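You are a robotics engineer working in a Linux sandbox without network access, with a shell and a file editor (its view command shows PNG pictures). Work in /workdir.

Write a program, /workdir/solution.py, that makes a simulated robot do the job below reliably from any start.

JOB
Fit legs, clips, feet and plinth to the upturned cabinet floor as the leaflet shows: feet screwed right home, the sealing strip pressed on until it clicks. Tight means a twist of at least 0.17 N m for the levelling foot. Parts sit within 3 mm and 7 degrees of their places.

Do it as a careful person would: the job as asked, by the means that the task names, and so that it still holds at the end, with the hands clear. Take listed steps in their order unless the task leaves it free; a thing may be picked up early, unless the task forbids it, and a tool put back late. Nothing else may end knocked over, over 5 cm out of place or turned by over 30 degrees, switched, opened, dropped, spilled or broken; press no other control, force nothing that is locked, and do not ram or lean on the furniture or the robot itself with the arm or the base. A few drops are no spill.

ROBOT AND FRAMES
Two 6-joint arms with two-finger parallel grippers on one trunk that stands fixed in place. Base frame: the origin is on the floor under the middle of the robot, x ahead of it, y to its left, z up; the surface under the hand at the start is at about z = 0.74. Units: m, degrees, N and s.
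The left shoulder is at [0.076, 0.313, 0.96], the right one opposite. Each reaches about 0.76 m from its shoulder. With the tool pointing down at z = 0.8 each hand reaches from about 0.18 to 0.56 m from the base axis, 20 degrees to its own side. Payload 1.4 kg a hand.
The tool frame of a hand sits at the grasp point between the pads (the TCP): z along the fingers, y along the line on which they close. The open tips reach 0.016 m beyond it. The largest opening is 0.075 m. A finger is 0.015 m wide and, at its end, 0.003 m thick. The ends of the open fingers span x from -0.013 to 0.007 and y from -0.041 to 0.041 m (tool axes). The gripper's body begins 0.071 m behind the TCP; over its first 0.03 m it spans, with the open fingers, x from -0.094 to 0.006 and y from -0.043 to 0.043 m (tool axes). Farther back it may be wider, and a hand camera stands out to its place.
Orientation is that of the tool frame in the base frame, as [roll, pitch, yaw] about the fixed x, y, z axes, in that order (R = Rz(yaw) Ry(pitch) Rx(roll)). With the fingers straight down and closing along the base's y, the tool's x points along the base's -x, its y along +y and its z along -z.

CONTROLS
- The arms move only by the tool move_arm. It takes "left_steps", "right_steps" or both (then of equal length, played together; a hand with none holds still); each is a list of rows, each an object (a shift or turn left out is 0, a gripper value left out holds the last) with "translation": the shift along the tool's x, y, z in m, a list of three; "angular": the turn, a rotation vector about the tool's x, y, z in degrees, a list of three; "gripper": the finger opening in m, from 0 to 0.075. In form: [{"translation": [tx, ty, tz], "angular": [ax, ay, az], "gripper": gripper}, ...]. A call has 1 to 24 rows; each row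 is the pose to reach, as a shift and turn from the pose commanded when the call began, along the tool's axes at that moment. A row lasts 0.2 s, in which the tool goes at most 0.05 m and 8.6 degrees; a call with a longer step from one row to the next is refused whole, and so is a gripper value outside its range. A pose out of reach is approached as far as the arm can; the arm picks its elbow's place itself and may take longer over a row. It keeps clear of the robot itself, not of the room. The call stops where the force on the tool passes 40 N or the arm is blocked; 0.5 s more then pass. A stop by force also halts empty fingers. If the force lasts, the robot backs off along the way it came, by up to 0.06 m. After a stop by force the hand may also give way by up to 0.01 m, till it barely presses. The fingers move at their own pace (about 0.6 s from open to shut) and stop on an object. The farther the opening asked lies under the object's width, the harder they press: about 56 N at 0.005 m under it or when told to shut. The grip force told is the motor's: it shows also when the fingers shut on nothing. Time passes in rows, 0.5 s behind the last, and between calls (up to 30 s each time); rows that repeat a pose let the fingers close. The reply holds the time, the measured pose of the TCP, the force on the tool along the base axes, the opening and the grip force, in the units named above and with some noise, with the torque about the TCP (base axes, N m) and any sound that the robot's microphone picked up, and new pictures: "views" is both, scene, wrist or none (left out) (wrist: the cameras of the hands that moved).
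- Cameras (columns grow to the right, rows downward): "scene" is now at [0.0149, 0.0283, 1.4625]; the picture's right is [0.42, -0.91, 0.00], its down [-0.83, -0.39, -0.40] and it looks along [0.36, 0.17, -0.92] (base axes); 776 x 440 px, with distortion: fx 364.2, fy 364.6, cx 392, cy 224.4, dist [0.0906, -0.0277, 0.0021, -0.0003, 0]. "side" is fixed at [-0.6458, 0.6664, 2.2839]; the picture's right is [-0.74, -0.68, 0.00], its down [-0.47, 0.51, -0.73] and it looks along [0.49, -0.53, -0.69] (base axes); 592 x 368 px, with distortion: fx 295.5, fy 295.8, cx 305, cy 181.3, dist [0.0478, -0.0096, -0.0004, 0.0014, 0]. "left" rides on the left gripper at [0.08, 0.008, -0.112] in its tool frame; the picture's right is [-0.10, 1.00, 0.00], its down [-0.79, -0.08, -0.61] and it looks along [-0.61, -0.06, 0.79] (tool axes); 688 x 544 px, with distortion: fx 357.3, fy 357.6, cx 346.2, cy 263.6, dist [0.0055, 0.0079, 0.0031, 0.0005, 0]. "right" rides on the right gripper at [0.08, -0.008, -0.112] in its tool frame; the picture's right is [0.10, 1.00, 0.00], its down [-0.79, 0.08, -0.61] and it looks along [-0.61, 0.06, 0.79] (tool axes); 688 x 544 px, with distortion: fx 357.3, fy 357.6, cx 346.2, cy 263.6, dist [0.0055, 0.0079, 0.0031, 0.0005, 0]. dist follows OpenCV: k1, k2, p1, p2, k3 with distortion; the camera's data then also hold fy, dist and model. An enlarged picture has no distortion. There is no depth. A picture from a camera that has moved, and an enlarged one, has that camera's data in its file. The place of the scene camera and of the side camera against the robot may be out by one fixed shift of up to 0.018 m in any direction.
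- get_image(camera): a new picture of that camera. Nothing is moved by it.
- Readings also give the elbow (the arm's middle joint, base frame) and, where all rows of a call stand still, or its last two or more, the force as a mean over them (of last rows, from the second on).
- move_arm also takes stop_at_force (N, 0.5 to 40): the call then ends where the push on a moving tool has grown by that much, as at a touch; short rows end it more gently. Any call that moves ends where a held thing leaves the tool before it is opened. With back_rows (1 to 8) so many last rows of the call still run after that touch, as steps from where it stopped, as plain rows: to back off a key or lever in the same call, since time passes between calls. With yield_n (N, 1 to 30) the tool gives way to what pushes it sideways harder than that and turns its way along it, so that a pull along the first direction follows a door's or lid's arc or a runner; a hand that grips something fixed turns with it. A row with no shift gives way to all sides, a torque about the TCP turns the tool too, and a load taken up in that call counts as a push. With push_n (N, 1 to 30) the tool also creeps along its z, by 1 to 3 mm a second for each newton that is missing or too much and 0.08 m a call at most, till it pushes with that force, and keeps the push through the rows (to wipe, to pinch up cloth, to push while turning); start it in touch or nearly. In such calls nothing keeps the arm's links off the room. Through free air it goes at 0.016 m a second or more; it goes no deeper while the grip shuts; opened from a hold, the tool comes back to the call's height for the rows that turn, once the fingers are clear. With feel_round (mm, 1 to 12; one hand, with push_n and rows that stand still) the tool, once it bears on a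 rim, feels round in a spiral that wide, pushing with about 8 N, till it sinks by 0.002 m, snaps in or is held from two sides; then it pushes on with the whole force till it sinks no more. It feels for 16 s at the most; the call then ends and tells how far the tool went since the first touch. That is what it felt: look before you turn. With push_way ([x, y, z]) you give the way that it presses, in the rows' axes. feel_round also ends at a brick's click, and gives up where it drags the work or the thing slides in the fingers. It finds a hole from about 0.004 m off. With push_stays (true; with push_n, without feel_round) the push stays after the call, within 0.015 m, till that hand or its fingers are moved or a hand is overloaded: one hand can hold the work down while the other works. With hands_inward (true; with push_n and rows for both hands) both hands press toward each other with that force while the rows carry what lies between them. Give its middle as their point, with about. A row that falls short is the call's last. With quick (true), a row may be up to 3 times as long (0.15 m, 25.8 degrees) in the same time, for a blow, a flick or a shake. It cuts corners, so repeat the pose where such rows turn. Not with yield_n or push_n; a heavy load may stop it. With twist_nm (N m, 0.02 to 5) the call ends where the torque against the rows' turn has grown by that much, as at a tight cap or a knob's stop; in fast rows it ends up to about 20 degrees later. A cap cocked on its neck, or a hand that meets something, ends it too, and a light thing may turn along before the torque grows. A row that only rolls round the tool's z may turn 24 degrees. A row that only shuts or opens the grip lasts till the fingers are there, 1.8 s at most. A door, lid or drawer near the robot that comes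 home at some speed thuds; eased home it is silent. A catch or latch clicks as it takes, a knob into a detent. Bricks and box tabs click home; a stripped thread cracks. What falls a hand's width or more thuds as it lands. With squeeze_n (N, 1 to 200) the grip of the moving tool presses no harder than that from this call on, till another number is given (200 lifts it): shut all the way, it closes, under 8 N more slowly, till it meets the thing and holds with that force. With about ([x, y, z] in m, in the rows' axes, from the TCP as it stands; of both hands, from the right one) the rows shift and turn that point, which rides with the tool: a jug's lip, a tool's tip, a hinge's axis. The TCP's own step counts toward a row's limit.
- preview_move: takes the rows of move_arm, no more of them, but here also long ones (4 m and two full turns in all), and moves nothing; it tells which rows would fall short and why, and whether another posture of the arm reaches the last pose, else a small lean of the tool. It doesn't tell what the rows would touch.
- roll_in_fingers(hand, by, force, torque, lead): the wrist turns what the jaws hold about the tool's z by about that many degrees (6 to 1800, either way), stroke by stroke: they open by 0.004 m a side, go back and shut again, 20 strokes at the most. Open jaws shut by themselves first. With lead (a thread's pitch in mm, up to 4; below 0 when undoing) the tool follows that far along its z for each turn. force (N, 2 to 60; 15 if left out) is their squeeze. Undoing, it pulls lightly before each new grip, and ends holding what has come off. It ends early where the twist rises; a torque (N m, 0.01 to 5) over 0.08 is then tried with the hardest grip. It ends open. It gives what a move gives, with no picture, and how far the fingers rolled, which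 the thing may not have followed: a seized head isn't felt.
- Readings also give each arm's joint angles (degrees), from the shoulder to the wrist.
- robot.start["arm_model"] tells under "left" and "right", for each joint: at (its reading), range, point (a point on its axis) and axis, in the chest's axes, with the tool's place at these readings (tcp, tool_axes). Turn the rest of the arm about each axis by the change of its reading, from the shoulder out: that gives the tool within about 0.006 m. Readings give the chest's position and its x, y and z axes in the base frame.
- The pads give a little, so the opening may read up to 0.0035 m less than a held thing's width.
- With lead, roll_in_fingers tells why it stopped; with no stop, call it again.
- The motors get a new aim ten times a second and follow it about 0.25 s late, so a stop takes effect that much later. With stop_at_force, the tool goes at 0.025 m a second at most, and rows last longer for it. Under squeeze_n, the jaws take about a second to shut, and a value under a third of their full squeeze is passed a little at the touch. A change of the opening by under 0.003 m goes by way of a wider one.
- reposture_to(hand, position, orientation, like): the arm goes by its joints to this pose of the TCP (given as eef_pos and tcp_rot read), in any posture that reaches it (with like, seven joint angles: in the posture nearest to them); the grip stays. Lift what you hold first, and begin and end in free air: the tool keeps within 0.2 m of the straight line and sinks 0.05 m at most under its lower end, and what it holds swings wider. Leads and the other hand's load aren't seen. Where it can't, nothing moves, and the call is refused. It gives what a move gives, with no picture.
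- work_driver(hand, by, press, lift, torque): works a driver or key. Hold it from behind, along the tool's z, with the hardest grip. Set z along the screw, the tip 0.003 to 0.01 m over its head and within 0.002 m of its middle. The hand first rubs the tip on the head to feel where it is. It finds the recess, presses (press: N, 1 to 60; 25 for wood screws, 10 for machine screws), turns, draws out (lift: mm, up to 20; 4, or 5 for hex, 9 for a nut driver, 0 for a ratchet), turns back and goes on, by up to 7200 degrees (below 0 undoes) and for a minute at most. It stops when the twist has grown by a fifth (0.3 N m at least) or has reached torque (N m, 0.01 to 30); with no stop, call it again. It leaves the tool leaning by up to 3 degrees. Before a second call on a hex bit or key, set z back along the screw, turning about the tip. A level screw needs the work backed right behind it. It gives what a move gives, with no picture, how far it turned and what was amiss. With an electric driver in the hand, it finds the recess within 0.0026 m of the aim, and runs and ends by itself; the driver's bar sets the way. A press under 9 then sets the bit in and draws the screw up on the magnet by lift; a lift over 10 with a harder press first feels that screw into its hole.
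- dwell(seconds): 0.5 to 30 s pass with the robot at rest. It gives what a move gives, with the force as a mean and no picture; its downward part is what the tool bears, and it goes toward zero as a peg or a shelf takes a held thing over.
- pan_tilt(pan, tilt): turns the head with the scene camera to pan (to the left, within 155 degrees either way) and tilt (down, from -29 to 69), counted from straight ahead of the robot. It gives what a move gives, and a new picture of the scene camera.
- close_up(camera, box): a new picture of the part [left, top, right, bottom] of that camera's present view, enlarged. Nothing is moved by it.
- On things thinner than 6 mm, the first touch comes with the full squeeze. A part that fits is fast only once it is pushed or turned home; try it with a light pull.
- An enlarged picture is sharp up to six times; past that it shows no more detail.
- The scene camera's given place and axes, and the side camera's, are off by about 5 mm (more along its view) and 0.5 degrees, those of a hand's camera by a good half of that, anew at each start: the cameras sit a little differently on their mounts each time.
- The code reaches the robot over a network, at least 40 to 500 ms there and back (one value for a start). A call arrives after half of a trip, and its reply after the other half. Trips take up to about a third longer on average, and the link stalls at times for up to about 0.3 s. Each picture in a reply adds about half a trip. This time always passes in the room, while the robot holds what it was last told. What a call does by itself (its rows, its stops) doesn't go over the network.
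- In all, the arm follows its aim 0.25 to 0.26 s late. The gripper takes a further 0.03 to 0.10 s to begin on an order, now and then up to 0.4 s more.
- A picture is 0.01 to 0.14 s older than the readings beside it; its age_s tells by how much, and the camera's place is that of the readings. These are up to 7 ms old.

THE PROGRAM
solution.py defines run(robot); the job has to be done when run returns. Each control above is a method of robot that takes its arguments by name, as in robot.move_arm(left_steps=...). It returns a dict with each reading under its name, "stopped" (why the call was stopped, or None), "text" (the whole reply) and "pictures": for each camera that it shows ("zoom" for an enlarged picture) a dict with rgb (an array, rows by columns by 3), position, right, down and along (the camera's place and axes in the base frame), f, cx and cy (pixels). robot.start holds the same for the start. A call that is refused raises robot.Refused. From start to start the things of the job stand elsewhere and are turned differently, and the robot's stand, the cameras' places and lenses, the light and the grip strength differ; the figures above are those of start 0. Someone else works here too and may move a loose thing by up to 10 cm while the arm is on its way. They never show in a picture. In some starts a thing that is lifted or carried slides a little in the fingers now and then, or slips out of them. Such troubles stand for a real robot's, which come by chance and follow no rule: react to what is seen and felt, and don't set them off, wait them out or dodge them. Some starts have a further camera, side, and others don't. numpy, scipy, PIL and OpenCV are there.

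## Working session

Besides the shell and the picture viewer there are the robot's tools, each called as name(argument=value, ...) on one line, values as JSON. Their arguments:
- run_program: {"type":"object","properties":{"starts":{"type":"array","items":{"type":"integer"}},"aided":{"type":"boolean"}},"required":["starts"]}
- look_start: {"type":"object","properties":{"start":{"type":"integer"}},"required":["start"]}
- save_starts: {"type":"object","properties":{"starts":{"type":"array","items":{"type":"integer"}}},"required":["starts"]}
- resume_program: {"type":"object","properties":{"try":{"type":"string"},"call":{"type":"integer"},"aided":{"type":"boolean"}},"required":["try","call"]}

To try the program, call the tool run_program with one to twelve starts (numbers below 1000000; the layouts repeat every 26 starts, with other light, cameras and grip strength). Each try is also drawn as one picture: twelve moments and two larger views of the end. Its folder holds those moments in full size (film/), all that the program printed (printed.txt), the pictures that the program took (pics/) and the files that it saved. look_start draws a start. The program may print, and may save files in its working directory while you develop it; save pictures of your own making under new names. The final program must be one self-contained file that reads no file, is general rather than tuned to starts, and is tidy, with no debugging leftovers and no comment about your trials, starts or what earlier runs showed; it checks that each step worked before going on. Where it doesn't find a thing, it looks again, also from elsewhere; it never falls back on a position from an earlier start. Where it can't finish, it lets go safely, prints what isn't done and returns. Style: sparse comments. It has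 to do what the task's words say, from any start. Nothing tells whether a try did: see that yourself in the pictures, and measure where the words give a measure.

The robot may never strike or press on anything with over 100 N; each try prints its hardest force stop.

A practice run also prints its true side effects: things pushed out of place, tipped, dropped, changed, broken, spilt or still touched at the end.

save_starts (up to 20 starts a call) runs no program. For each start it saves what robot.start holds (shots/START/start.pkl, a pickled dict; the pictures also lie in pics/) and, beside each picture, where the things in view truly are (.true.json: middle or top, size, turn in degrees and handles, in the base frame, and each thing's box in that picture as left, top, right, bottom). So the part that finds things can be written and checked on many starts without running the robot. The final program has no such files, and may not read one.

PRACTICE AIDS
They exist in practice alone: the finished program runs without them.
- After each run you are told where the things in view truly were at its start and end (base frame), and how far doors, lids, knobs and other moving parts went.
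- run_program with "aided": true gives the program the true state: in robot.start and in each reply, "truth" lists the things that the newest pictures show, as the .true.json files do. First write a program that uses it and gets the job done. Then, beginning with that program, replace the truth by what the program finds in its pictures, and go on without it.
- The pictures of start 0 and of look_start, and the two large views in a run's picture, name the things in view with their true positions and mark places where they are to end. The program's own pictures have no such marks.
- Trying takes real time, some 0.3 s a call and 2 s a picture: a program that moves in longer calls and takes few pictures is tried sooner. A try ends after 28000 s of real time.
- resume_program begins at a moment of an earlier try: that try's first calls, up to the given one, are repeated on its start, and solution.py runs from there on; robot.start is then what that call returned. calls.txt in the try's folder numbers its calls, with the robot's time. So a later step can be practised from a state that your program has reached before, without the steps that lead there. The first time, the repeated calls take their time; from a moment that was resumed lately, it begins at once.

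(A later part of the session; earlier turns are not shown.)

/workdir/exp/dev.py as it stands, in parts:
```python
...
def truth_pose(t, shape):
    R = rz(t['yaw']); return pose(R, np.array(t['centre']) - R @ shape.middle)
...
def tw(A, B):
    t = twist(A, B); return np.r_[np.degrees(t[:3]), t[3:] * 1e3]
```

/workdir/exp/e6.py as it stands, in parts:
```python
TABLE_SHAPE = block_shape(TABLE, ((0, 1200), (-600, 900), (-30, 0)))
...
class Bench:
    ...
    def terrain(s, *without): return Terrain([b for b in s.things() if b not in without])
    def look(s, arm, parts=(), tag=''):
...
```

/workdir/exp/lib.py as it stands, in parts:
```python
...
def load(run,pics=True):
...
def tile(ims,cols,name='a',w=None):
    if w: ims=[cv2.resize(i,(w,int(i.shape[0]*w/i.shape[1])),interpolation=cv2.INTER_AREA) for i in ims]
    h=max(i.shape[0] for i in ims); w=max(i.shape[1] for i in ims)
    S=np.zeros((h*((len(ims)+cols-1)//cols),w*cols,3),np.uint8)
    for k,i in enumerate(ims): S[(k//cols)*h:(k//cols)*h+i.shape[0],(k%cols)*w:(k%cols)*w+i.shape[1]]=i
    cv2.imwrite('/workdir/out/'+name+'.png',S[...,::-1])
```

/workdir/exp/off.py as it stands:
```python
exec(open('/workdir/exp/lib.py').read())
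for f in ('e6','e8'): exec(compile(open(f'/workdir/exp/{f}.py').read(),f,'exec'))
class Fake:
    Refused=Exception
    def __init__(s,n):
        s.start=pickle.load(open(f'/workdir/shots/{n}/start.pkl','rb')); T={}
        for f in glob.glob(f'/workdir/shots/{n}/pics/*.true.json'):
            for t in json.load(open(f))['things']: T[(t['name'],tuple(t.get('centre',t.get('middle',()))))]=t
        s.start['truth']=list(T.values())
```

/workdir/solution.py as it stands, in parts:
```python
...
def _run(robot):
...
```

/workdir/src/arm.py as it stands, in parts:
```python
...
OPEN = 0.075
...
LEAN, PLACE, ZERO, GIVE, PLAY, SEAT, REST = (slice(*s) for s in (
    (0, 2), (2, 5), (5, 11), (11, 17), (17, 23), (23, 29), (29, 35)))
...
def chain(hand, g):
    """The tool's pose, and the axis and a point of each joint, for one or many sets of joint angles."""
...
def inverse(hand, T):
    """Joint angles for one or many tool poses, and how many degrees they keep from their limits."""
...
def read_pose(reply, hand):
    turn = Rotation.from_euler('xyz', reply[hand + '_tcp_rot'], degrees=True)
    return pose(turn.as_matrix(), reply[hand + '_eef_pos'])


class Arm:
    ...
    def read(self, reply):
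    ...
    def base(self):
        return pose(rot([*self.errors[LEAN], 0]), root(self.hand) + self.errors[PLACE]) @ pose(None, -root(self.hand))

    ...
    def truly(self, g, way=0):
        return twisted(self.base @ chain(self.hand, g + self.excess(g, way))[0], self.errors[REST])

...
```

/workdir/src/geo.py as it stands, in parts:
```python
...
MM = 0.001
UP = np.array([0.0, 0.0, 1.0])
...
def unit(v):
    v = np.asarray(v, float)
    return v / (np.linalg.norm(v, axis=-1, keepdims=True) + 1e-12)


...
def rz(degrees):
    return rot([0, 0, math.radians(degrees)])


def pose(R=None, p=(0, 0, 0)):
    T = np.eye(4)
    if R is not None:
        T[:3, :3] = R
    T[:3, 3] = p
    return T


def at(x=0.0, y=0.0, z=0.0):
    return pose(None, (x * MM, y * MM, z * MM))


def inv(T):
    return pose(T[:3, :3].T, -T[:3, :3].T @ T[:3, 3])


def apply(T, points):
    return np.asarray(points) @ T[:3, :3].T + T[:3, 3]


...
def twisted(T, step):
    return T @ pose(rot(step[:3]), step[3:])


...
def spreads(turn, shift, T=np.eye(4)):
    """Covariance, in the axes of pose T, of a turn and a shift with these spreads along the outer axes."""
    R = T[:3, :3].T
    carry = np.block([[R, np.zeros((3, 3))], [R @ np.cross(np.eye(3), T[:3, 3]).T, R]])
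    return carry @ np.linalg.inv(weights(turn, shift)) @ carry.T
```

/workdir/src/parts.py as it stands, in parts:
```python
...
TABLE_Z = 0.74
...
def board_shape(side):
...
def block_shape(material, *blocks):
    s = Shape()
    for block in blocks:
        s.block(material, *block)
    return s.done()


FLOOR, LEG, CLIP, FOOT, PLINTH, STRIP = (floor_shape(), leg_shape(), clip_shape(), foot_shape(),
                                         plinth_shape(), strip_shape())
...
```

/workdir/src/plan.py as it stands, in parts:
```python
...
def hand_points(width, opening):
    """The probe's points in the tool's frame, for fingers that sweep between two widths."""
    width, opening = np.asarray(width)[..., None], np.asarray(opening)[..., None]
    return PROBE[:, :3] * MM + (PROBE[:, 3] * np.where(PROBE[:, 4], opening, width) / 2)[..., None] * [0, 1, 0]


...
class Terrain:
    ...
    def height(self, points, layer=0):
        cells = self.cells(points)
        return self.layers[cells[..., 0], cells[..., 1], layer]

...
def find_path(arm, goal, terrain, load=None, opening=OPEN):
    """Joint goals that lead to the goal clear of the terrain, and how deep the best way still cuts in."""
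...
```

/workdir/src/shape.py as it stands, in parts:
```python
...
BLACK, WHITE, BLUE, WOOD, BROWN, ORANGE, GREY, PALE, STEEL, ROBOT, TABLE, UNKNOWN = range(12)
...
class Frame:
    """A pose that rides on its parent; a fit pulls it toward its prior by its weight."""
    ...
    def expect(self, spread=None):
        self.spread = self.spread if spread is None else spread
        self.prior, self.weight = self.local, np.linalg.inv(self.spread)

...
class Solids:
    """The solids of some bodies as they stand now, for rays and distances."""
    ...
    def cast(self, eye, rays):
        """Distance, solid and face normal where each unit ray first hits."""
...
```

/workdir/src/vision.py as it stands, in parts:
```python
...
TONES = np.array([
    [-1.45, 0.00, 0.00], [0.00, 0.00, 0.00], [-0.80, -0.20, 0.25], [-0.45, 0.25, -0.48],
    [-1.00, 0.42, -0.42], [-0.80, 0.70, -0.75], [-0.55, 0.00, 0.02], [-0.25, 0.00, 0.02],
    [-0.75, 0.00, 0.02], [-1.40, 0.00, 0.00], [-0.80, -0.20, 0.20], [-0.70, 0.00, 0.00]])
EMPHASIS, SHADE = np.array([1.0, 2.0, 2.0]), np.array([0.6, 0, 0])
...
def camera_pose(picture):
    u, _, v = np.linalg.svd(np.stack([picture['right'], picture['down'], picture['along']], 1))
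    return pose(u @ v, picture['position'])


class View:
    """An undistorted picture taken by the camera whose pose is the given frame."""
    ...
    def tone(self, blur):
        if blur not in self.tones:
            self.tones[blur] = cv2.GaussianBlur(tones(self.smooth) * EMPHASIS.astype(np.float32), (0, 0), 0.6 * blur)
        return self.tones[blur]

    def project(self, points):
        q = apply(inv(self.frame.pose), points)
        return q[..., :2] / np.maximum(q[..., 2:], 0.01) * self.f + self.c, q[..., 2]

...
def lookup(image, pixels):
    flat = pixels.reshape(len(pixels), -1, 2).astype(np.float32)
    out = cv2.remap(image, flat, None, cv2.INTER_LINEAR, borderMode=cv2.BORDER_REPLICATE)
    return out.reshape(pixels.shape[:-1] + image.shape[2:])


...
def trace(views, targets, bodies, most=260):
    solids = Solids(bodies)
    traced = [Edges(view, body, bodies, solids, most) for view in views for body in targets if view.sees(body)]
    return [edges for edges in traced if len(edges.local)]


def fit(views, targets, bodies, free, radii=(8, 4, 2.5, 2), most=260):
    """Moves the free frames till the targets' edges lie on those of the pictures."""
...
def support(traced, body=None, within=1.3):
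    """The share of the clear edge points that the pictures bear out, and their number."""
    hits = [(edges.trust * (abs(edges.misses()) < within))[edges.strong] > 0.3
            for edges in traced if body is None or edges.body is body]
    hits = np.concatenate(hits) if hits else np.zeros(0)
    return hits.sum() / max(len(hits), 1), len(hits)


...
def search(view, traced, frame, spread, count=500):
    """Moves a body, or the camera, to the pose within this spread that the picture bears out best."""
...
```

```bash
cd /workdir && for s in 0 22 25; do grep -v "^left\|^right\|^None" runs/014_start$s/out.txt | cut -c1-110; done; grep -B3 STOP runs/014_start15/out.txt | cut -c1-100; cat > exp/t7.py <<'EOF'
exec(open('/workdir/exp/off.py').read())
L=load('014_start0'); print([(e['call'],e['t'],e['stopped'],np.round(e['right_joint angles']).tolist(),np.round(e['left_joint angles']).tolist()) for e in L if 'right_joint angles' in e and 't' in e and 'stopped' in e][:9])
L=load('014_start23'); class_=type('R',(),{'start':L[0]}); b=Bench(class_); ter=b.terrain()
ga,gb=np.radians([15,20,117,45,33,-86]),np.radians([27,20,110,51,-33,61])
for t in np.linspace(0,1,9):
    T=chain('left',ga+t*(gb-ga))[0]; p=apply(T,hand_points(OPEN,OPEN)); print(t,T[:3,3],(p[:,2]-ter.height(p,4)).min()*1e3)
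e=[e for e in L if e['call']=='move_arm' and abs(e['t']-32.1)<.1][0]; T0=chain('left',ga)[0]
print([round(twisted(T0,np.r_[np.radians(r['angular']),r['translation']])[2,3],3) for r in e['kw']['left_steps']])
EOF
python3 exp/t7.py
```

```text
[364.2 364.6] [33.96 48.01] [653.7 439. ]
 look cal sup 0.00 0 cam [0. 0. 0. 0. 0. 0.] floor [0. 0. 0.]
 look cal sup 0.00 0 cam [0. 0. 0. 0. 0. 0.] floor [0. 0. 0.]
 look cal sup 0.00 0 cam [0. 0. 0. 0. 0. 0.] floor [0. 0. 0.]
 look cal sup 0.96 253 cam [-3.02 -0.44  2.14  1.69 -1.66 -1.11] floor [-0.02 -0.04 -0.04]
 look cal sup 0.91 89 cam [-0.75 -0.2  -0.04 -1.81 -6.62  3.33] floor [0. 0. 0.]
 look cal sup 0.84 293 cam [-0.14  0.01 -0.    0.31 -0.75 -1.14] floor [ 0.01  0.04 -0.01]
[346.5 346.9] [61.66 56.29] [640.99 353.28]
 look cal sup 0.00 0 cam [0. 0. 0. 0. 0. 0.] floor [0. 0. 0.]
 look cal sup 0.00 0 cam [0. 0. 0. 0. 0. 0.] floor [0. 0. 0.]
 look cal sup 0.00 0 cam [0. 0. 0. 0. 0. 0.] floor [0. 0. 0.]
 look cal sup 0.93 245 cam [-0.95  1.8   0.56  0.36 -0.07  0.74] floor [ 0.06 -0.05 -0.02]
 look cal sup 0.95 133 cam [-0.12  0.47  0.15  2.3   1.48  0.93] floor [-0.01 -0.   -0.05]
 look cal sup 0.93 259 cam [ 0.33 -0.31 -0.24 -0.39  0.96  2.34] floor [0.03 0.09 0.03]
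[308.8 309.1] [101.83  59.88] [589.73 326.76]
 look cal sup 0.90 286 cam [ 2.89 -1.91  0.22 -3.28  0.08  3.86] floor [0.01 0.02 0.02]
 look cal sup 0.83 150 cam [-0.21 -0.58  0.3  10.54  2.03 -1.52] floor [ 0.01 -0.04  0.02]
 look cal sup 0.45 56 cam [ 0.02 -0.02  0.08 -0.14  0.22  0.4 ] floor [0. 0. 0.]
 look cal sup 0.95 300 cam [-1.88 -2.55 -2.17  4.3   5.4  -2.65] floor [-0.01  0.03 -0.09]
 look cal sup 0.81 198 cam [ 1.03 -1.76 -1.25 11.59 10.91 -4.1 ] floor [ 0.01  0.03 -0.05]
 look cal sup 0.91 202 cam [ 0.18  0.39  0.37  1.97 -1.81  0.18] floor [ 0.   -0.02  0.07]
left 1 0.022031307220458984 0.46153846153846156
 look cal sup 0.94 227 cam [ 0.3   0.05  0.12  2.56 -2.26 -0.32] floor [-0.04 -0.05 -0.08]
left 2 0.023993253707885742 0.6065789473684211
STOP stopped in row 8 (left hand): the arm was blocked; the commanded pose is now the measured one
[('start', 0.0, None, [44.0, 16.0, 0.0, 90.0, 73.0, 90.0, 43.0], [-39.0, 4.0, 0.0, 96.0, 80.0, 90.0, -38.0]), ('reposture_to', 1.2, None, [44.0, 16.0, 0.0, 90.0, 73.0, 90.0, 43.0], [-39.0, 4.0, 0.0, 96.0, 80.0, 90.0, -38.0]), ('move_arm', 4.2, None, [44.0, 16.0, 0.0, 90.0, 73.0, 90.0, 43.0], [-2.0, -48.0, 0.0, 70.0, 82.0, 87.0, -1.0]), ('reposture_to', 5.0, None, [44.0, 16.0, 0.0, 90.0, 73.0, 90.0, 43.0], [-1.0, -48.0, 0.0, 70.0, 82.0, 88.0, -1.0]), ('move_arm', 8.3, None, [0.0, -48.0, 0.0, 69.0, 82.0, 91.0, 1.0], [-1.0, -48.0, 0.0, 70.0, 82.0, 89.0, -1.0]), ('pan_tilt', 9.4, None, [1.0, -48.0, 0.0, 69.0, 82.0, 91.0, 1.0], [-1.0, -48.0, 0.0, 70.0, 82.0, 89.0, -1.0]), ('move_arm', 11.3, None, [21.0, -39.0, 0.0, 70.0, 79.0, 104.0, 8.0], [-1.0, -48.0, 0.0, 70.0, 82.0, 89.0, -1.0]), ('move_arm', 12.3, None, [21.0, -39.0, 0.0, 70.0, 79.0, 105.0, 8.0], [-1.0, -48.0, 0.0, 70.0, 82.0, 89.0, -1.0]), ('move_arm', 13.2, None, [22.0, -39.0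, 0.0, 70.0, 79.0, 106.0, 9.0], [-1.0, -48.0, 0.0, 70.0, 82.0, 89.0, -1.0])]
0.0 [0.39 0.26 0.88] 86.84790236892815
0.125 [0.38 0.28 0.87] 65.59248481661606
0.25 [0.36 0.31 0.85] 81.37988138600272
0.375 [0.34 0.35 0.85] 32.01907216248267
0.5 [0.32 0.39 0.84] -17.877695725272424
0.625 [0.31 0.43 0.85] 56.11147066424038
0.75 [0.3  0.48 0.86] -9.811488518477463
0.875 [0.29 0.52 0.88] 59.5053412690324
1.0 [0.28 0.55 0.9 ] 46.38997377452914
[np.float64(0.874), np.float64(0.868), np.float64(0.863), np.float64(0.857), np.float64(0.853), np.float64(0.849), np.float64(0.846), np.float64(0.844), np.float64(0.843), np.float64(0.844), np.float64(0.846), np.float64(0.849), np.float64(0.853), np.float64(0.859), np.float64(0.866), np.float64(0.873), np.float64(0.882), np.float64(0.891), np.float64(0.901), np.float64(0.912)]
```

```bash
cd /workdir && cat > exp/t7.py <<'EOF'
exec(open('/workdir/exp/off.py').read())
os.chdir('/tmp')
L=load('014_start23'); class_=type('R',(),{'start':L[0]}); b=Bench(class_); a=b.arms['left']
x0, y0 = b.floor.pose[:2, 3]
b.fixed = [Frame(np.eye(4), None, block_shape(UNKNOWN, ((x0/MM + 175, x0/MM + 380), (y0/MM - 310, y0/MM + 255), (740, 1010)), ((-150, 150), (-420, 420), (740, 895))))]
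E=[e for e in L if e['call']=='move_arm' and 'left' in e['pictures']]
a.read(E[0]); a.sent=a.goal=a.g; b.look(a); print(np.degrees(a.errors[ZERO]),tw(chain('left',a.g)[0],a.pose), a.pose[:3,3]*1e3-np.array(E[0]['left_eef_pos'])*1e3)
gb=inverse('left',read_pose(E[1],'left'))[0]; ter=b.terrain(); print(find_path(a,gb,ter))
for t in np.linspace(0.3,.8,11):
    g=a.g+t*(gb-a.g); T=a.truly(g); T2=a.base@chain('left',g+a.errors[ZERO])[0]; p=apply(T,hand_points(OPEN,OPEN)); print(t,T[:3,3]*1e3,T2[2,3]*1e3,(p[:,2]-ter.height(p,4)).min()*1e3,(p[:,2]-ter.height(p,4))[::2].min()*1e3)
print([ (p.pose[:3,3]*1e3).round() for p in b.parts if p.shape is LEG])
EOF
python3 exp/t7.py
```

```text
 look  sup 0.95 171 cam [ 1.54 -1.37  1.    0.07  2.75 -6.95] floor [-0.    0.01  0.  ]
[-0.29 -0.09 -0.13 -0.16  1.35  1.09] [-0.06  1.53  1.35  4.36 -1.   -2.82] [ 1.41 -1.85  4.75]
([array([ 0.38,  0.24,  1.79,  1.15, -0.06, -0.07]), array([ 0.49,  0.34,  1.92,  0.9 , -0.7 ,  1.37])], np.float64(0.0))
0.3 [348.73 335.58 850.98] 852.4908974897642 54.660306568257596 83.3283311280798
0.35 [340.75 352.57 847.94] 849.4202215434873 33.16363670551259 56.73338474146783
0.4 [332.95 370.33 846.17] 847.627768886593 -19.409039036443755 -6.680353626575264
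0.45 [325.44 388.68 845.76] 847.2151090920286 -17.531449000522503 -17.460444105559915
0.5 [318.31 407.44 846.79] 848.245596879615 -14.074272957822043 -14.074272957822043
0.55 [311.64 426.4  849.27] 850.741661586317 59.25324508370877 59.52238180614966
0.6000000000000001 [305.53 445.35 853.18] 854.6837897942509 -15.088255547467844 -14.660259386696017
0.65 [300.04 464.09 858.46] 860.0112449615208 -11.77802019737939 -11.213904680766774
0.7 [295.22 482.43 865.02] 866.6244932694617 7.997666430924255 21.187838692418804
0.75 [291.12 500.19 872.72] 874.3892316004437 43.67320814037612 75.81994464331099
0.8 [287.75 517.21 881.4 ] 883.141844747066 57.51224321303672 104.12973511707779
[array([556., 502., 709.]), array([440., -65., 754.]), array([298., 421., 753.]), array([345.,   6., 724.])]
```

```bash
cd /workdir && cat > exp/replay.py <<'EOF'
import os,sys
os.environ['OMP_NUM_THREADS']=os.environ['OPENBLAS_NUM_THREADS']='1'
import pickle,cv2,numpy as np
class Done(BaseException): pass
class Replay:
    class Refused(Exception): pass
    def __init__(s,run,stop=10**9):
        s.f=open(f'/workdir/runs/{run}/log.pkl','rb'); s.start=s._next(); s.n=0; s.stop=stop
    def _next(s):
        try: e=pickle.load(s.f)
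        except (EOFError,pickle.UnpicklingError): raise Done
        for p in e['pictures'].values(): p['rgb']=cv2.imdecode(p.pop('jpg'),1)[...,::-1].copy()
        return e
    def __getattr__(s,name):
        def call(**kw):
            s.n+=1
            if s.n>s.stop: raise Done
            e=s._next()
            if e['call']!=name: print('DIVERGED',s.n,name,e['call']); raise Done
            if 'refused' in e: raise s.Refused(e['refused'])
            return e
        return call
EOF
cat > exp/t8.py <<'EOF'
exec(open('/workdir/exp/replay.py').read()); exec(compile(open('/workdir/solution.py').read(),'solution.py','exec')); os.makedirs('/tmp/rp',exist_ok=True); os.chdir('/tmp/rp')
fp=find_path
def find_path(arm,goal,ter,*a):
    r=fp(arm,goal,ter,*a); print(arm.hand,np.degrees(arm.goal).round(),[np.degrees(g).round() for g in r[0]],r[1],ter.height(np.array([.298,.421,0]))); return r
try: _run(Replay('014_start23'))
except Done: pass
EOF
python3 exp/t8.py | grep "^left \[" | cut -c1-220; grep -n "def send" -A14 src/arm.py | head -16
```

```text
left [  0. -48.  70.  82.   0.   0.] [array([  8.,   9., 114.,  45.,  39., -92.])] 0.0 0.8474
left [  8.   9. 114.  45.  39. -92.] [array([ 22.,  10., 108.,  57., -32.,  74.])] 0.0 0.8474
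left [ 22.  10. 108.  57. -32.  74.] [array([ 58.,  20.,  97.,  74.,  30., 106.])] 0.0 0.8474
173:    def send(self, aims, grip=None, pace=1.0, **options):
174-        """Moves through the joint aims, at a share of the full pace. Returns why it was stopped, if it was."""
175-        rows, last = [], self.sent
176-        for aim in aims:
177-            count = 1
178-            while True:
179-                steps = last + np.arange(count + 1)[:, None] / count * (aim - last)
180-                poses = chain(self.hand, steps)[0]
181-                load = max(max(d / 0.047, a / 8.2) for d, a in map(gap, poses, poses[1:])) / pace
182-                if load <= 1:
183-                    break
184-                count = max(count + 1, int(count * load))
185-            rows += zip(steps[1:], poses[1:])
186-            last = aim
187-        while rows:
```

```bash
cd /workdir && cat > exp/t9.py <<'EOF'
exec(open('/workdir/exp/lib.py').read())
L=load('014_start23')
for e in L[2:3]: print([l for l in e['text'].split('\n') if not l.startswith(('t:','left_','right_','chest','head'))], e['stopped'], [k for k in e if not k.startswith(('left_','right_'))])
def mosaic(whole, tiles):
    v=View(whole,Frame(camera_pose(whole))); f=np.median([t['f'] for t in tiles])
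    lo=np.min([-np.array([t['cx'],t['cy']])/t['f'] for t in tiles],0); hi=np.max([(np.array(t['rgb'].shape[1::-1])-[t['cx'],t['cy']])/t['f'] for t in tiles],0)
    size=((hi-lo)*f).astype(int); c=-lo*f
    def warp(u,out,mode):
        k=u.f/f; M=np.array([[k[0],0,u.c[0]-k[0]*(c[0]-.5)],[0,k[1],u.c[1]-k[1]*(c[1]-.5)]])
        return cv2.warpAffine(u.rgb,M,tuple(size),out,cv2.INTER_LINEAR|cv2.WARP_INVERSE_MAP,mode)
    rgb=warp(v,None,cv2.BORDER_REPLICATE)
    for t in tiles: rgb=warp(View(t,v.frame),rgb,cv2.BORDER_TRANSPARENT)
    return {**{k:whole[k] for k in('position','right','down','along')},'rgb':rgb,'f':f,'cx':c[0],'cy':c[1]}
if __name__=='__main__':
    ims=[]
    for s in (1,15):
        L=load(f'014_start{s}'); w=[e for e in L if e['call']=='pan_tilt'][0]['pictures']['scene']; T=[e['pictures']['zoom'] for e in L if e['call']=='close_up']
        m=mosaic(w,T); print(m['f'],m['rgb'].shape); ims.append(m['rgb'])
    tile(ims,1)
EOF
python3 exp/t9.py
```

```text
['left hand out of reach, approached as far as the arm can: row 10 (row 10: joint 4 at its end (1 is at the shoulder); short by 0.025 m and 5.0 degrees)', "left joints allow a turn about the tool's z of: [0.0, 0.0]"] None ['stopped', 'text', 't', 'left hand out of reach, approached as far as the arm can', "left joints allow a turn about the tool's z of", 'chest position', 'chest axes', 'head pan, tilt', 'truth', 'pictures', 'call', 'kw']
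889.9 (698, 1456, 3)
835.25 (643, 1452, 3)
```

View /workdir/out/a.png

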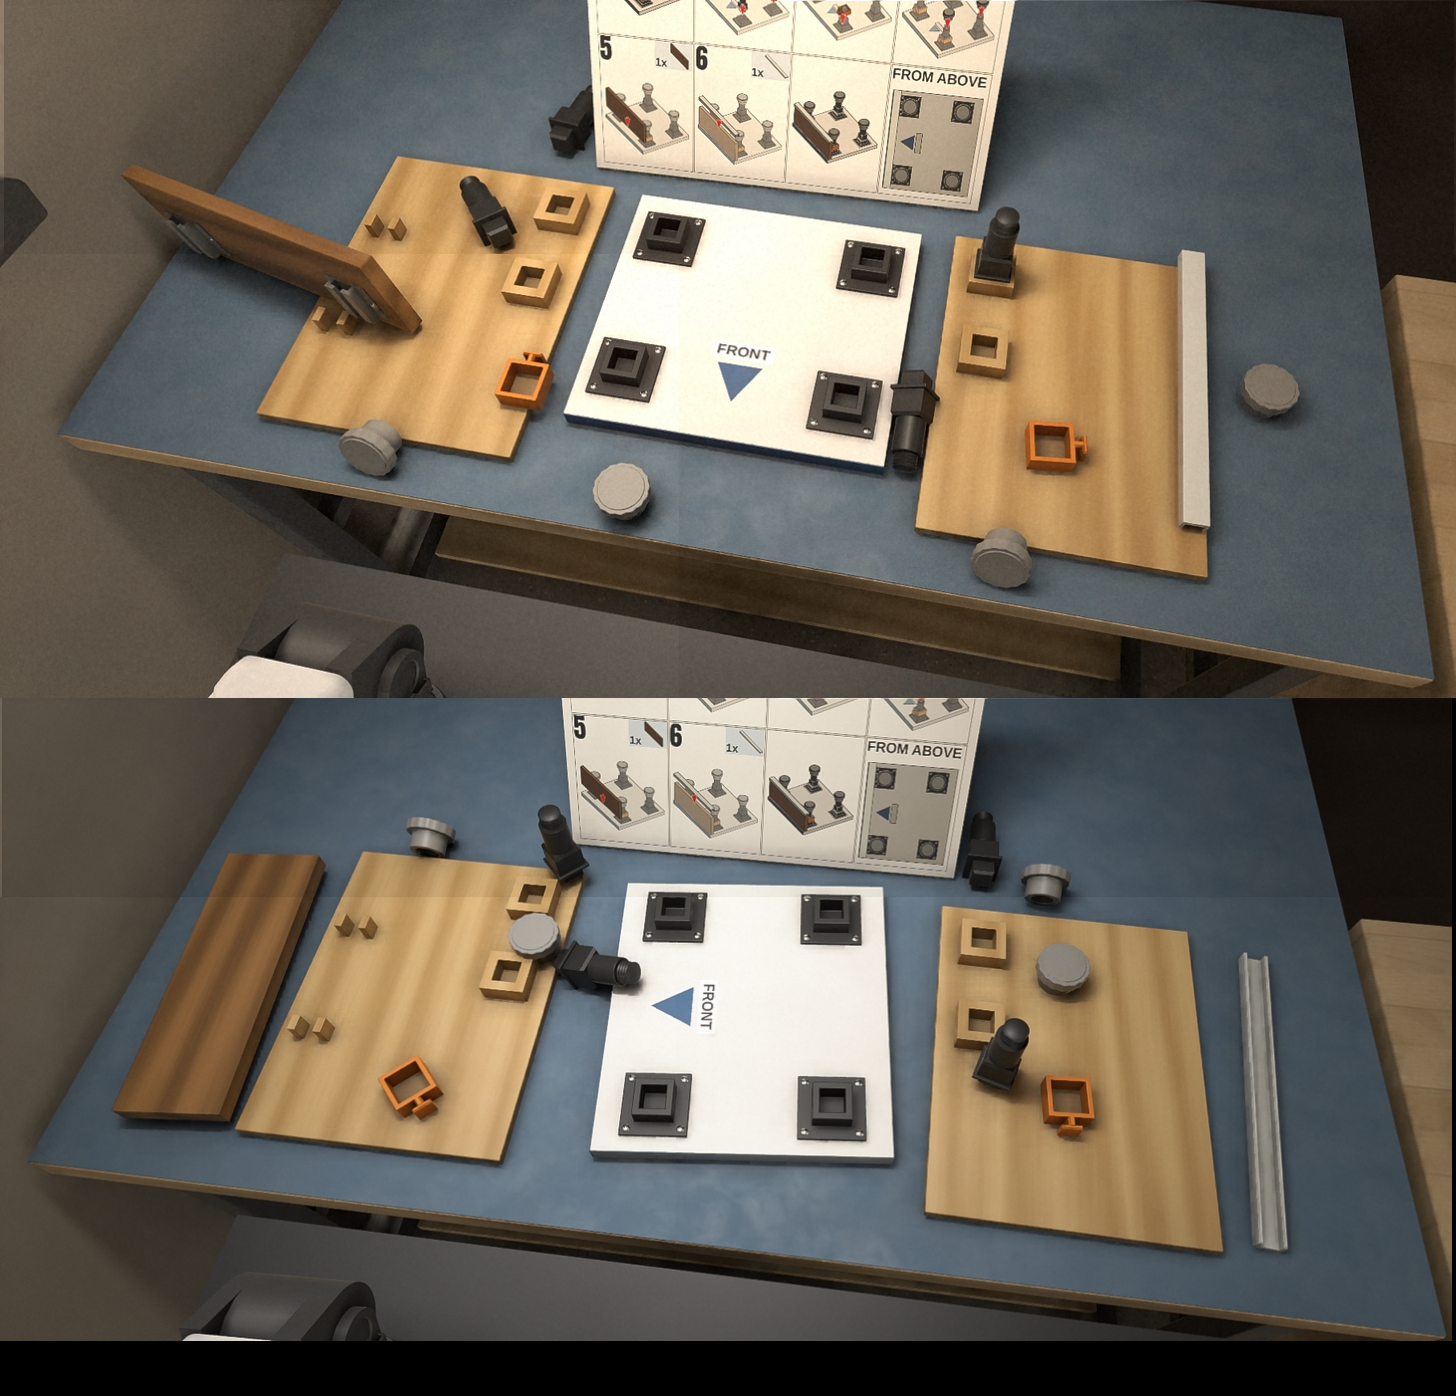

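```bash
cd /workdir && cat > src/find.py <<'EOF'


# ---------------------------------------------------------------- finding things

PLAN_CELL, PLAN_CORNER, PLAN_SIZE = 0.004, np.array([0.0, -0.8]), (260, 450)


def mosaic(whole, tiles, frame):
    """One sharp view made of enlarged parts of a picture."""
    f = np.median([tile['f'] for tile in tiles])
    low = np.min([-np.array([t['cx'], t['cy']]) / t['f'] for t in tiles], 0)
    high = np.max([(np.array(t['rgb'].shape[1::-1]) - [t['cx'], t['cy']]) / t['f'] for t in tiles], 0)
    size, centre = ((high - low) * f).astype(int), -low * f

    def warped(view, image):
        k = view.f / f
        return cv2.warpAffine(image, np.column_stack([np.diag(k), view.c - k * (centre - 0.5)]), tuple(size),
                              flags=cv2.INTER_LINEAR | cv2.WARP_INVERSE_MAP)

    coarse = warped(whole, whole.rgb)
    rgb = coarse.copy()
    for tile in (View(tile, frame) for tile in tiles):
        sharp, inside = warped(tile, tile.rgb), warped(tile, np.full(tile.rgb.shape[:2], 255, np.uint8)) == 255
        plain = inside & (coarse.max(-1) < 235) & (coarse.max(-1) > 30)
        gain = coarse[plain].mean(0) / sharp[plain].mean(0) if plain.any() else 1
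        rgb[inside] = np.where(sharp[inside] > 250, 255, np.minimum(sharp[inside] * gain, 255))
    return View({'rgb': rgb, 'f': f, 'cx': centre[0], 'cy': centre[1]}, frame)


def plan_view(view, z):
    """The tones of a picture, laid out as seen from above on the plane at this height."""
    cells = np.stack(np.meshgrid(*map(np.arange, PLAN_SIZE), indexing='ij'), -1)
    pixels = view.project(np.concatenate([PLAN_CORNER + PLAN_CELL * cells, np.full(PLAN_SIZE + (1,), z)], -1))[0]
    return lookup(view.tone(2), pixels)


def match_plan(plan, shape, turns):
    """The pose on the table at which a flat shape looks most like the plan view, and how like."""
    half = int(shape.radius / PLAN_CELL) + 4
    cells = np.stack(np.meshgrid(*[np.arange(-half, half + 1)] * 2, indexing='ij'), -1).reshape(-1, 2)
    solids = Solids([Frame(np.eye(4), None, shape)])
    hit = solids.cast(5 * UP, unit(np.column_stack([cells * PLAN_CELL, np.full(len(cells), -5.0)])))[1]
    hit = hit.reshape(2 * half + 1, -1)
    drawn = (TONES[np.where(hit < 0, TABLE, solids.materials[hit])] * EMPHASIS).astype(np.float32)
    mask = cv2.dilate((hit >= 0).astype(np.uint8), np.ones((7, 7)))
    best = (-1, 0, 0, 0)
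    for turn in turns:
        M = cv2.getRotationMatrix2D((half, half), turn, 1)
        score = cv2.matchTemplate(plan, cv2.warpAffine(drawn, M, mask.shape), cv2.TM_CCOEFF_NORMED,
                                  mask=cv2.warpAffine(mask, M, mask.shape, flags=cv2.INTER_NEAREST))
        _, top, _, (j, i) = cv2.minMaxLoc(np.where(abs(score) <= 1, score, 0))
        best = max(best, (top, turn, i, j))
    top, turn, i, j = best
    return pose(rz(turn), [*(PLAN_CORNER + PLAN_CELL * np.array([i + half, j + half])), TABLE_Z]), top


def level(turn, shift):
    """The spread of a thing that lies flat on the table."""
    return spreads((0.01, 0.01, turn), (shift, shift, 0.01))
EOF
cat > exp/fd0.py <<'EOF'
exec(open('/workdir/exp/lib.py').read())
exec(open('/workdir/exp/e6.py').read().split('class Bench')[0])
STARTS=[0,1,2,7,9,13,15,20,22,23,24,25]
def scene(s):
    L=load(f'014_start{s}'); w=[e for e in L if e['call']=='pan_tilt'][0]['pictures']['scene']; T=[e['pictures']['zoom'] for e in L if e['call']=='close_up']
    head=Frame(camera_pose(w)); whole=View(w,head); return L,head,whole,mosaic(whole,T,head)
EOF
cat > exp/fd1.py <<'EOF'
exec(open('/workdir/exp/fd0.py').read())
out={}
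for s in STARTS:
    L,head,whole,v=scene(s); t0=time.time(); tr={n:[t for t in L[0]['truth'] if t['name']==n] for n in('cabinet floor','parts board')}
    plan=plan_view(whole,.756); T,top=match_plan(plan,FLOOR,range(0,360,5)); floor=Frame(T,None,FLOOR); table=Frame(at(z=740),None,TABLE_SHAPE)
    msg=f'{s} floor {top:.2f} {tw(truth_pose(tr["cabinet floor"][0],FLOOR),T)[2:5]}'; boards=[]
    for side in (1,-1):
        p=plan.copy(); j=int((T[1,3]-PLAN_CORNER[1])/PLAN_CELL); p[:,slice(None,j) if side>0 else slice(j,None)]=TONES[TABLE]*EMPHASIS+np.median(plan[:,j-40:j+40],(0,1))*0
        B,top=match_plan(p,board_shape(side),range(-180,0,5)); boards.append(Frame(B,None,board_shape(side)))
        t=[t for t in tr['parts board'] if (t['centre'][1]>T[1,3])==(side>0)][0]; msg+=f' | {top:.2f} {tw(truth_pose(t,boards[-1].shape),B)[2:5]}'
    anchors=[floor]+boards; bodies=[table]+anchors
    for a in anchors: a.expect(level(3,8)); search(v,trace([v],[a],bodies),a,a.spread); a.expect()
    head.expect(spreads(.5,12)); tr2=fit([v],anchors,bodies,[head]+anchors,(12,6,3,2),400)
    print(msg,'sup',[round(support(tr2,a)[0],2) for a in anchors],'cam',tw(head.prior,head.local),'t %.1f'%(time.time()-t0))
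    # shift into the true frame
    D=truth_pose(tr['cabinet floor'][0],FLOOR)@inv(floor.pose); out[s]=dict(head=D@head.local,boards=[D@b.pose for b in boards],floor=D@floor.pose)
    print('     boards vs truth',[tw(truth_pose(t,b.shape),D@b.pose)[2:5] for b in boards for t in tr['parts board'] if abs(t['centre'][1]-b.pose[1,3])<.1])
pickle.dump(out,open('/workdir/out/cal.pkl','wb'))
EOF
python3 exp/fd1.py
```

```text
0 floor 0.82 [ -2.   -10.57  12.38] | 0.44 [-1.   -2.88  7.05] | 0.49 [-1.   -2.7  17.05] sup [np.float64(0.88), np.float64(0.39), np.float64(0.61)] cam [-0.47  0.13 -0.15 -3.59 -6.03  9.29] t 4.7
     boards vs truth [array([-0.19,  0.75,  0.09]), array([-0.52,  0.89,  0.74])]
1 floor 0.79 [-0.  0.  1.] | 0.63 [ 0. 10. -3.] | 0.67 [ 0. -6. -3.] sup [np.float64(0.98), np.float64(0.77), np.float64(0.61)] cam [  0.26  -0.28  -0.01   4.44   3.95 -16.83] t 4.7
     boards vs truth [array([-0.14, -0.84,  0.26]), array([-0.02,  0.08, -0.04])]
2 floor 0.88 [ -0. -12.  17.] | 0.56 [  1.  -10.1  10. ] | 0.60 [ 0. -6.  9.] sup [np.float64(0.9), np.float64(0.65), np.float64(0.69)] cam [-0.14  0.24 -0.13 -4.25 -2.14  4.98] t 4.8
     boards vs truth [array([ 0.01, -0.57,  0.05]), array([-0.09,  0.2 , -0.16])]
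7 floor 0.86 [-2.    3.21  5.89] | 0.42 [-85. -22. -29.] | 0.57 [-2.    2.28  7.93] sup [np.float64(0.97), np.float64(0.36), np.float64(0.47)] cam [-0.06  0.22 -0.17 -3.51 -0.39  2.09] t 4.8
     boards vs truth [array([-90.3 , -18.04,  -8.5 ]), array([-0.29,  0.04, -1.89])]
9 floor 0.81 [ 2.    7.1  -2.75] | 0.43 [-90. -40. -45.] | 0.58 [-2. -0.  0.] sup [np.float64(0.88), np.float64(0.28), np.float64(0.85)] cam [ 0.39 -0.29  0.15  3.88  5.89 11.87] t 4.8
     boards vs truth [array([-89.87, -40.32, -41.22]), array([-0.2 ,  0.1 ,  1.48])]
13 floor 0.81 [ 2.    2.27 21.09] | 0.42 [-3.    4.61 11.17] | 0.56 [ 0. 10. 15.] sup [np.float64(0.98), np.float64(0.57), np.float64(0.7)] cam [-0.49 -0.08  0.06 -0.98 -3.02 18.23] t 4.8
     boards vs truth [array([-0.07, -0.16,  1.67]), array([-0.42,  0.19, -2.18])]
15 floor 0.88 [-1.   11.67  5.81] | 0.70 [  0.  12. -21.] | 0.73 [  1.     9.24 -13.84] sup [np.float64(0.97), np.float64(0.66), np.float64(0.58)] cam [ 0.41 -0.53  0.3   6.95  5.42  5.59] t 4.8
     boards vs truth [array([ 0.49, -0.09, -3.34]), array([0.5 , 0.4 , 2.07])]
20 floor 0.88 [ -0. -14.   1.] | 0.41 [  7.   -49.55 -13.74] | 0.64 [  3.   -10.1   -2.65] sup [np.float64(1.0), np.float64(0.11), np.float64(0.7)] cam [ 0.19  0.32 -0.21 -4.98  3.02  8.1 ] t 4.9
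     boards vs truth [array([  0.31, -33.17,  -0.27]), array([-0.17, -0.36, -0.19])]
22 floor 0.85 [-1.   -4.63 -2.76] | 0.45 [ 86.   -33.33 -38.59] | 0.64 [ 0. -2. -7.] sup [np.float64(0.85), np.float64(0.33), np.float64(0.75)] cam [-0.24  0.11 -0.07 -1.69 -3.02  3.53] t 4.8
     boards vs truth [array([ 89.67, -40.06, -37.57]), array([-0.37,  0.03, -1.84])]
23 floor 0.79 [-1.    2.   -0.03] | 0.46 [ 89.   -31.21  43.65] | 0.56 [0. 6. 7.] sup [np.float64(0.98), np.float64(0.44), np.float64(0.46)] cam [ 0.27 -0.25  0.06  4.45  3.69 11.59] t 4.8
     boards vs truth [array([ 89.98, -40.77,  39.63]), array([-0.28, -0.27, -0.79])]
24 floor 0.86 [ -0. -20.   3.] | 0.46 [-90. -54.  43.] | 0.54 [  0. -18.   9.] sup [np.float64(0.86), np.float64(0.63), np.float64(0.45)] cam [-0.22 -0.28  0.14  3.93 -2.57  0.56] t 4.7
     boards vs truth [array([-89.95, -41.3 ,  40.88]), array([-0.46, -0.02, -0.82])]
25 floor 0.83 [ 2.   -5.38 10.82] | 0.68 [-1.   -1.95  3.03] | 0.61 [ 1.   -2.03  1.96] sup [np.float64(0.89), np.float64(0.74), np.float64(0.85)] cam [ 0.01 -0.06  0.01  0.66 -0.02  1.6 ] t 4.8
     boards vs truth [array([-0.41, -0.95, -0.04]), array([ 0.38, -0.25, -1.12])]
```

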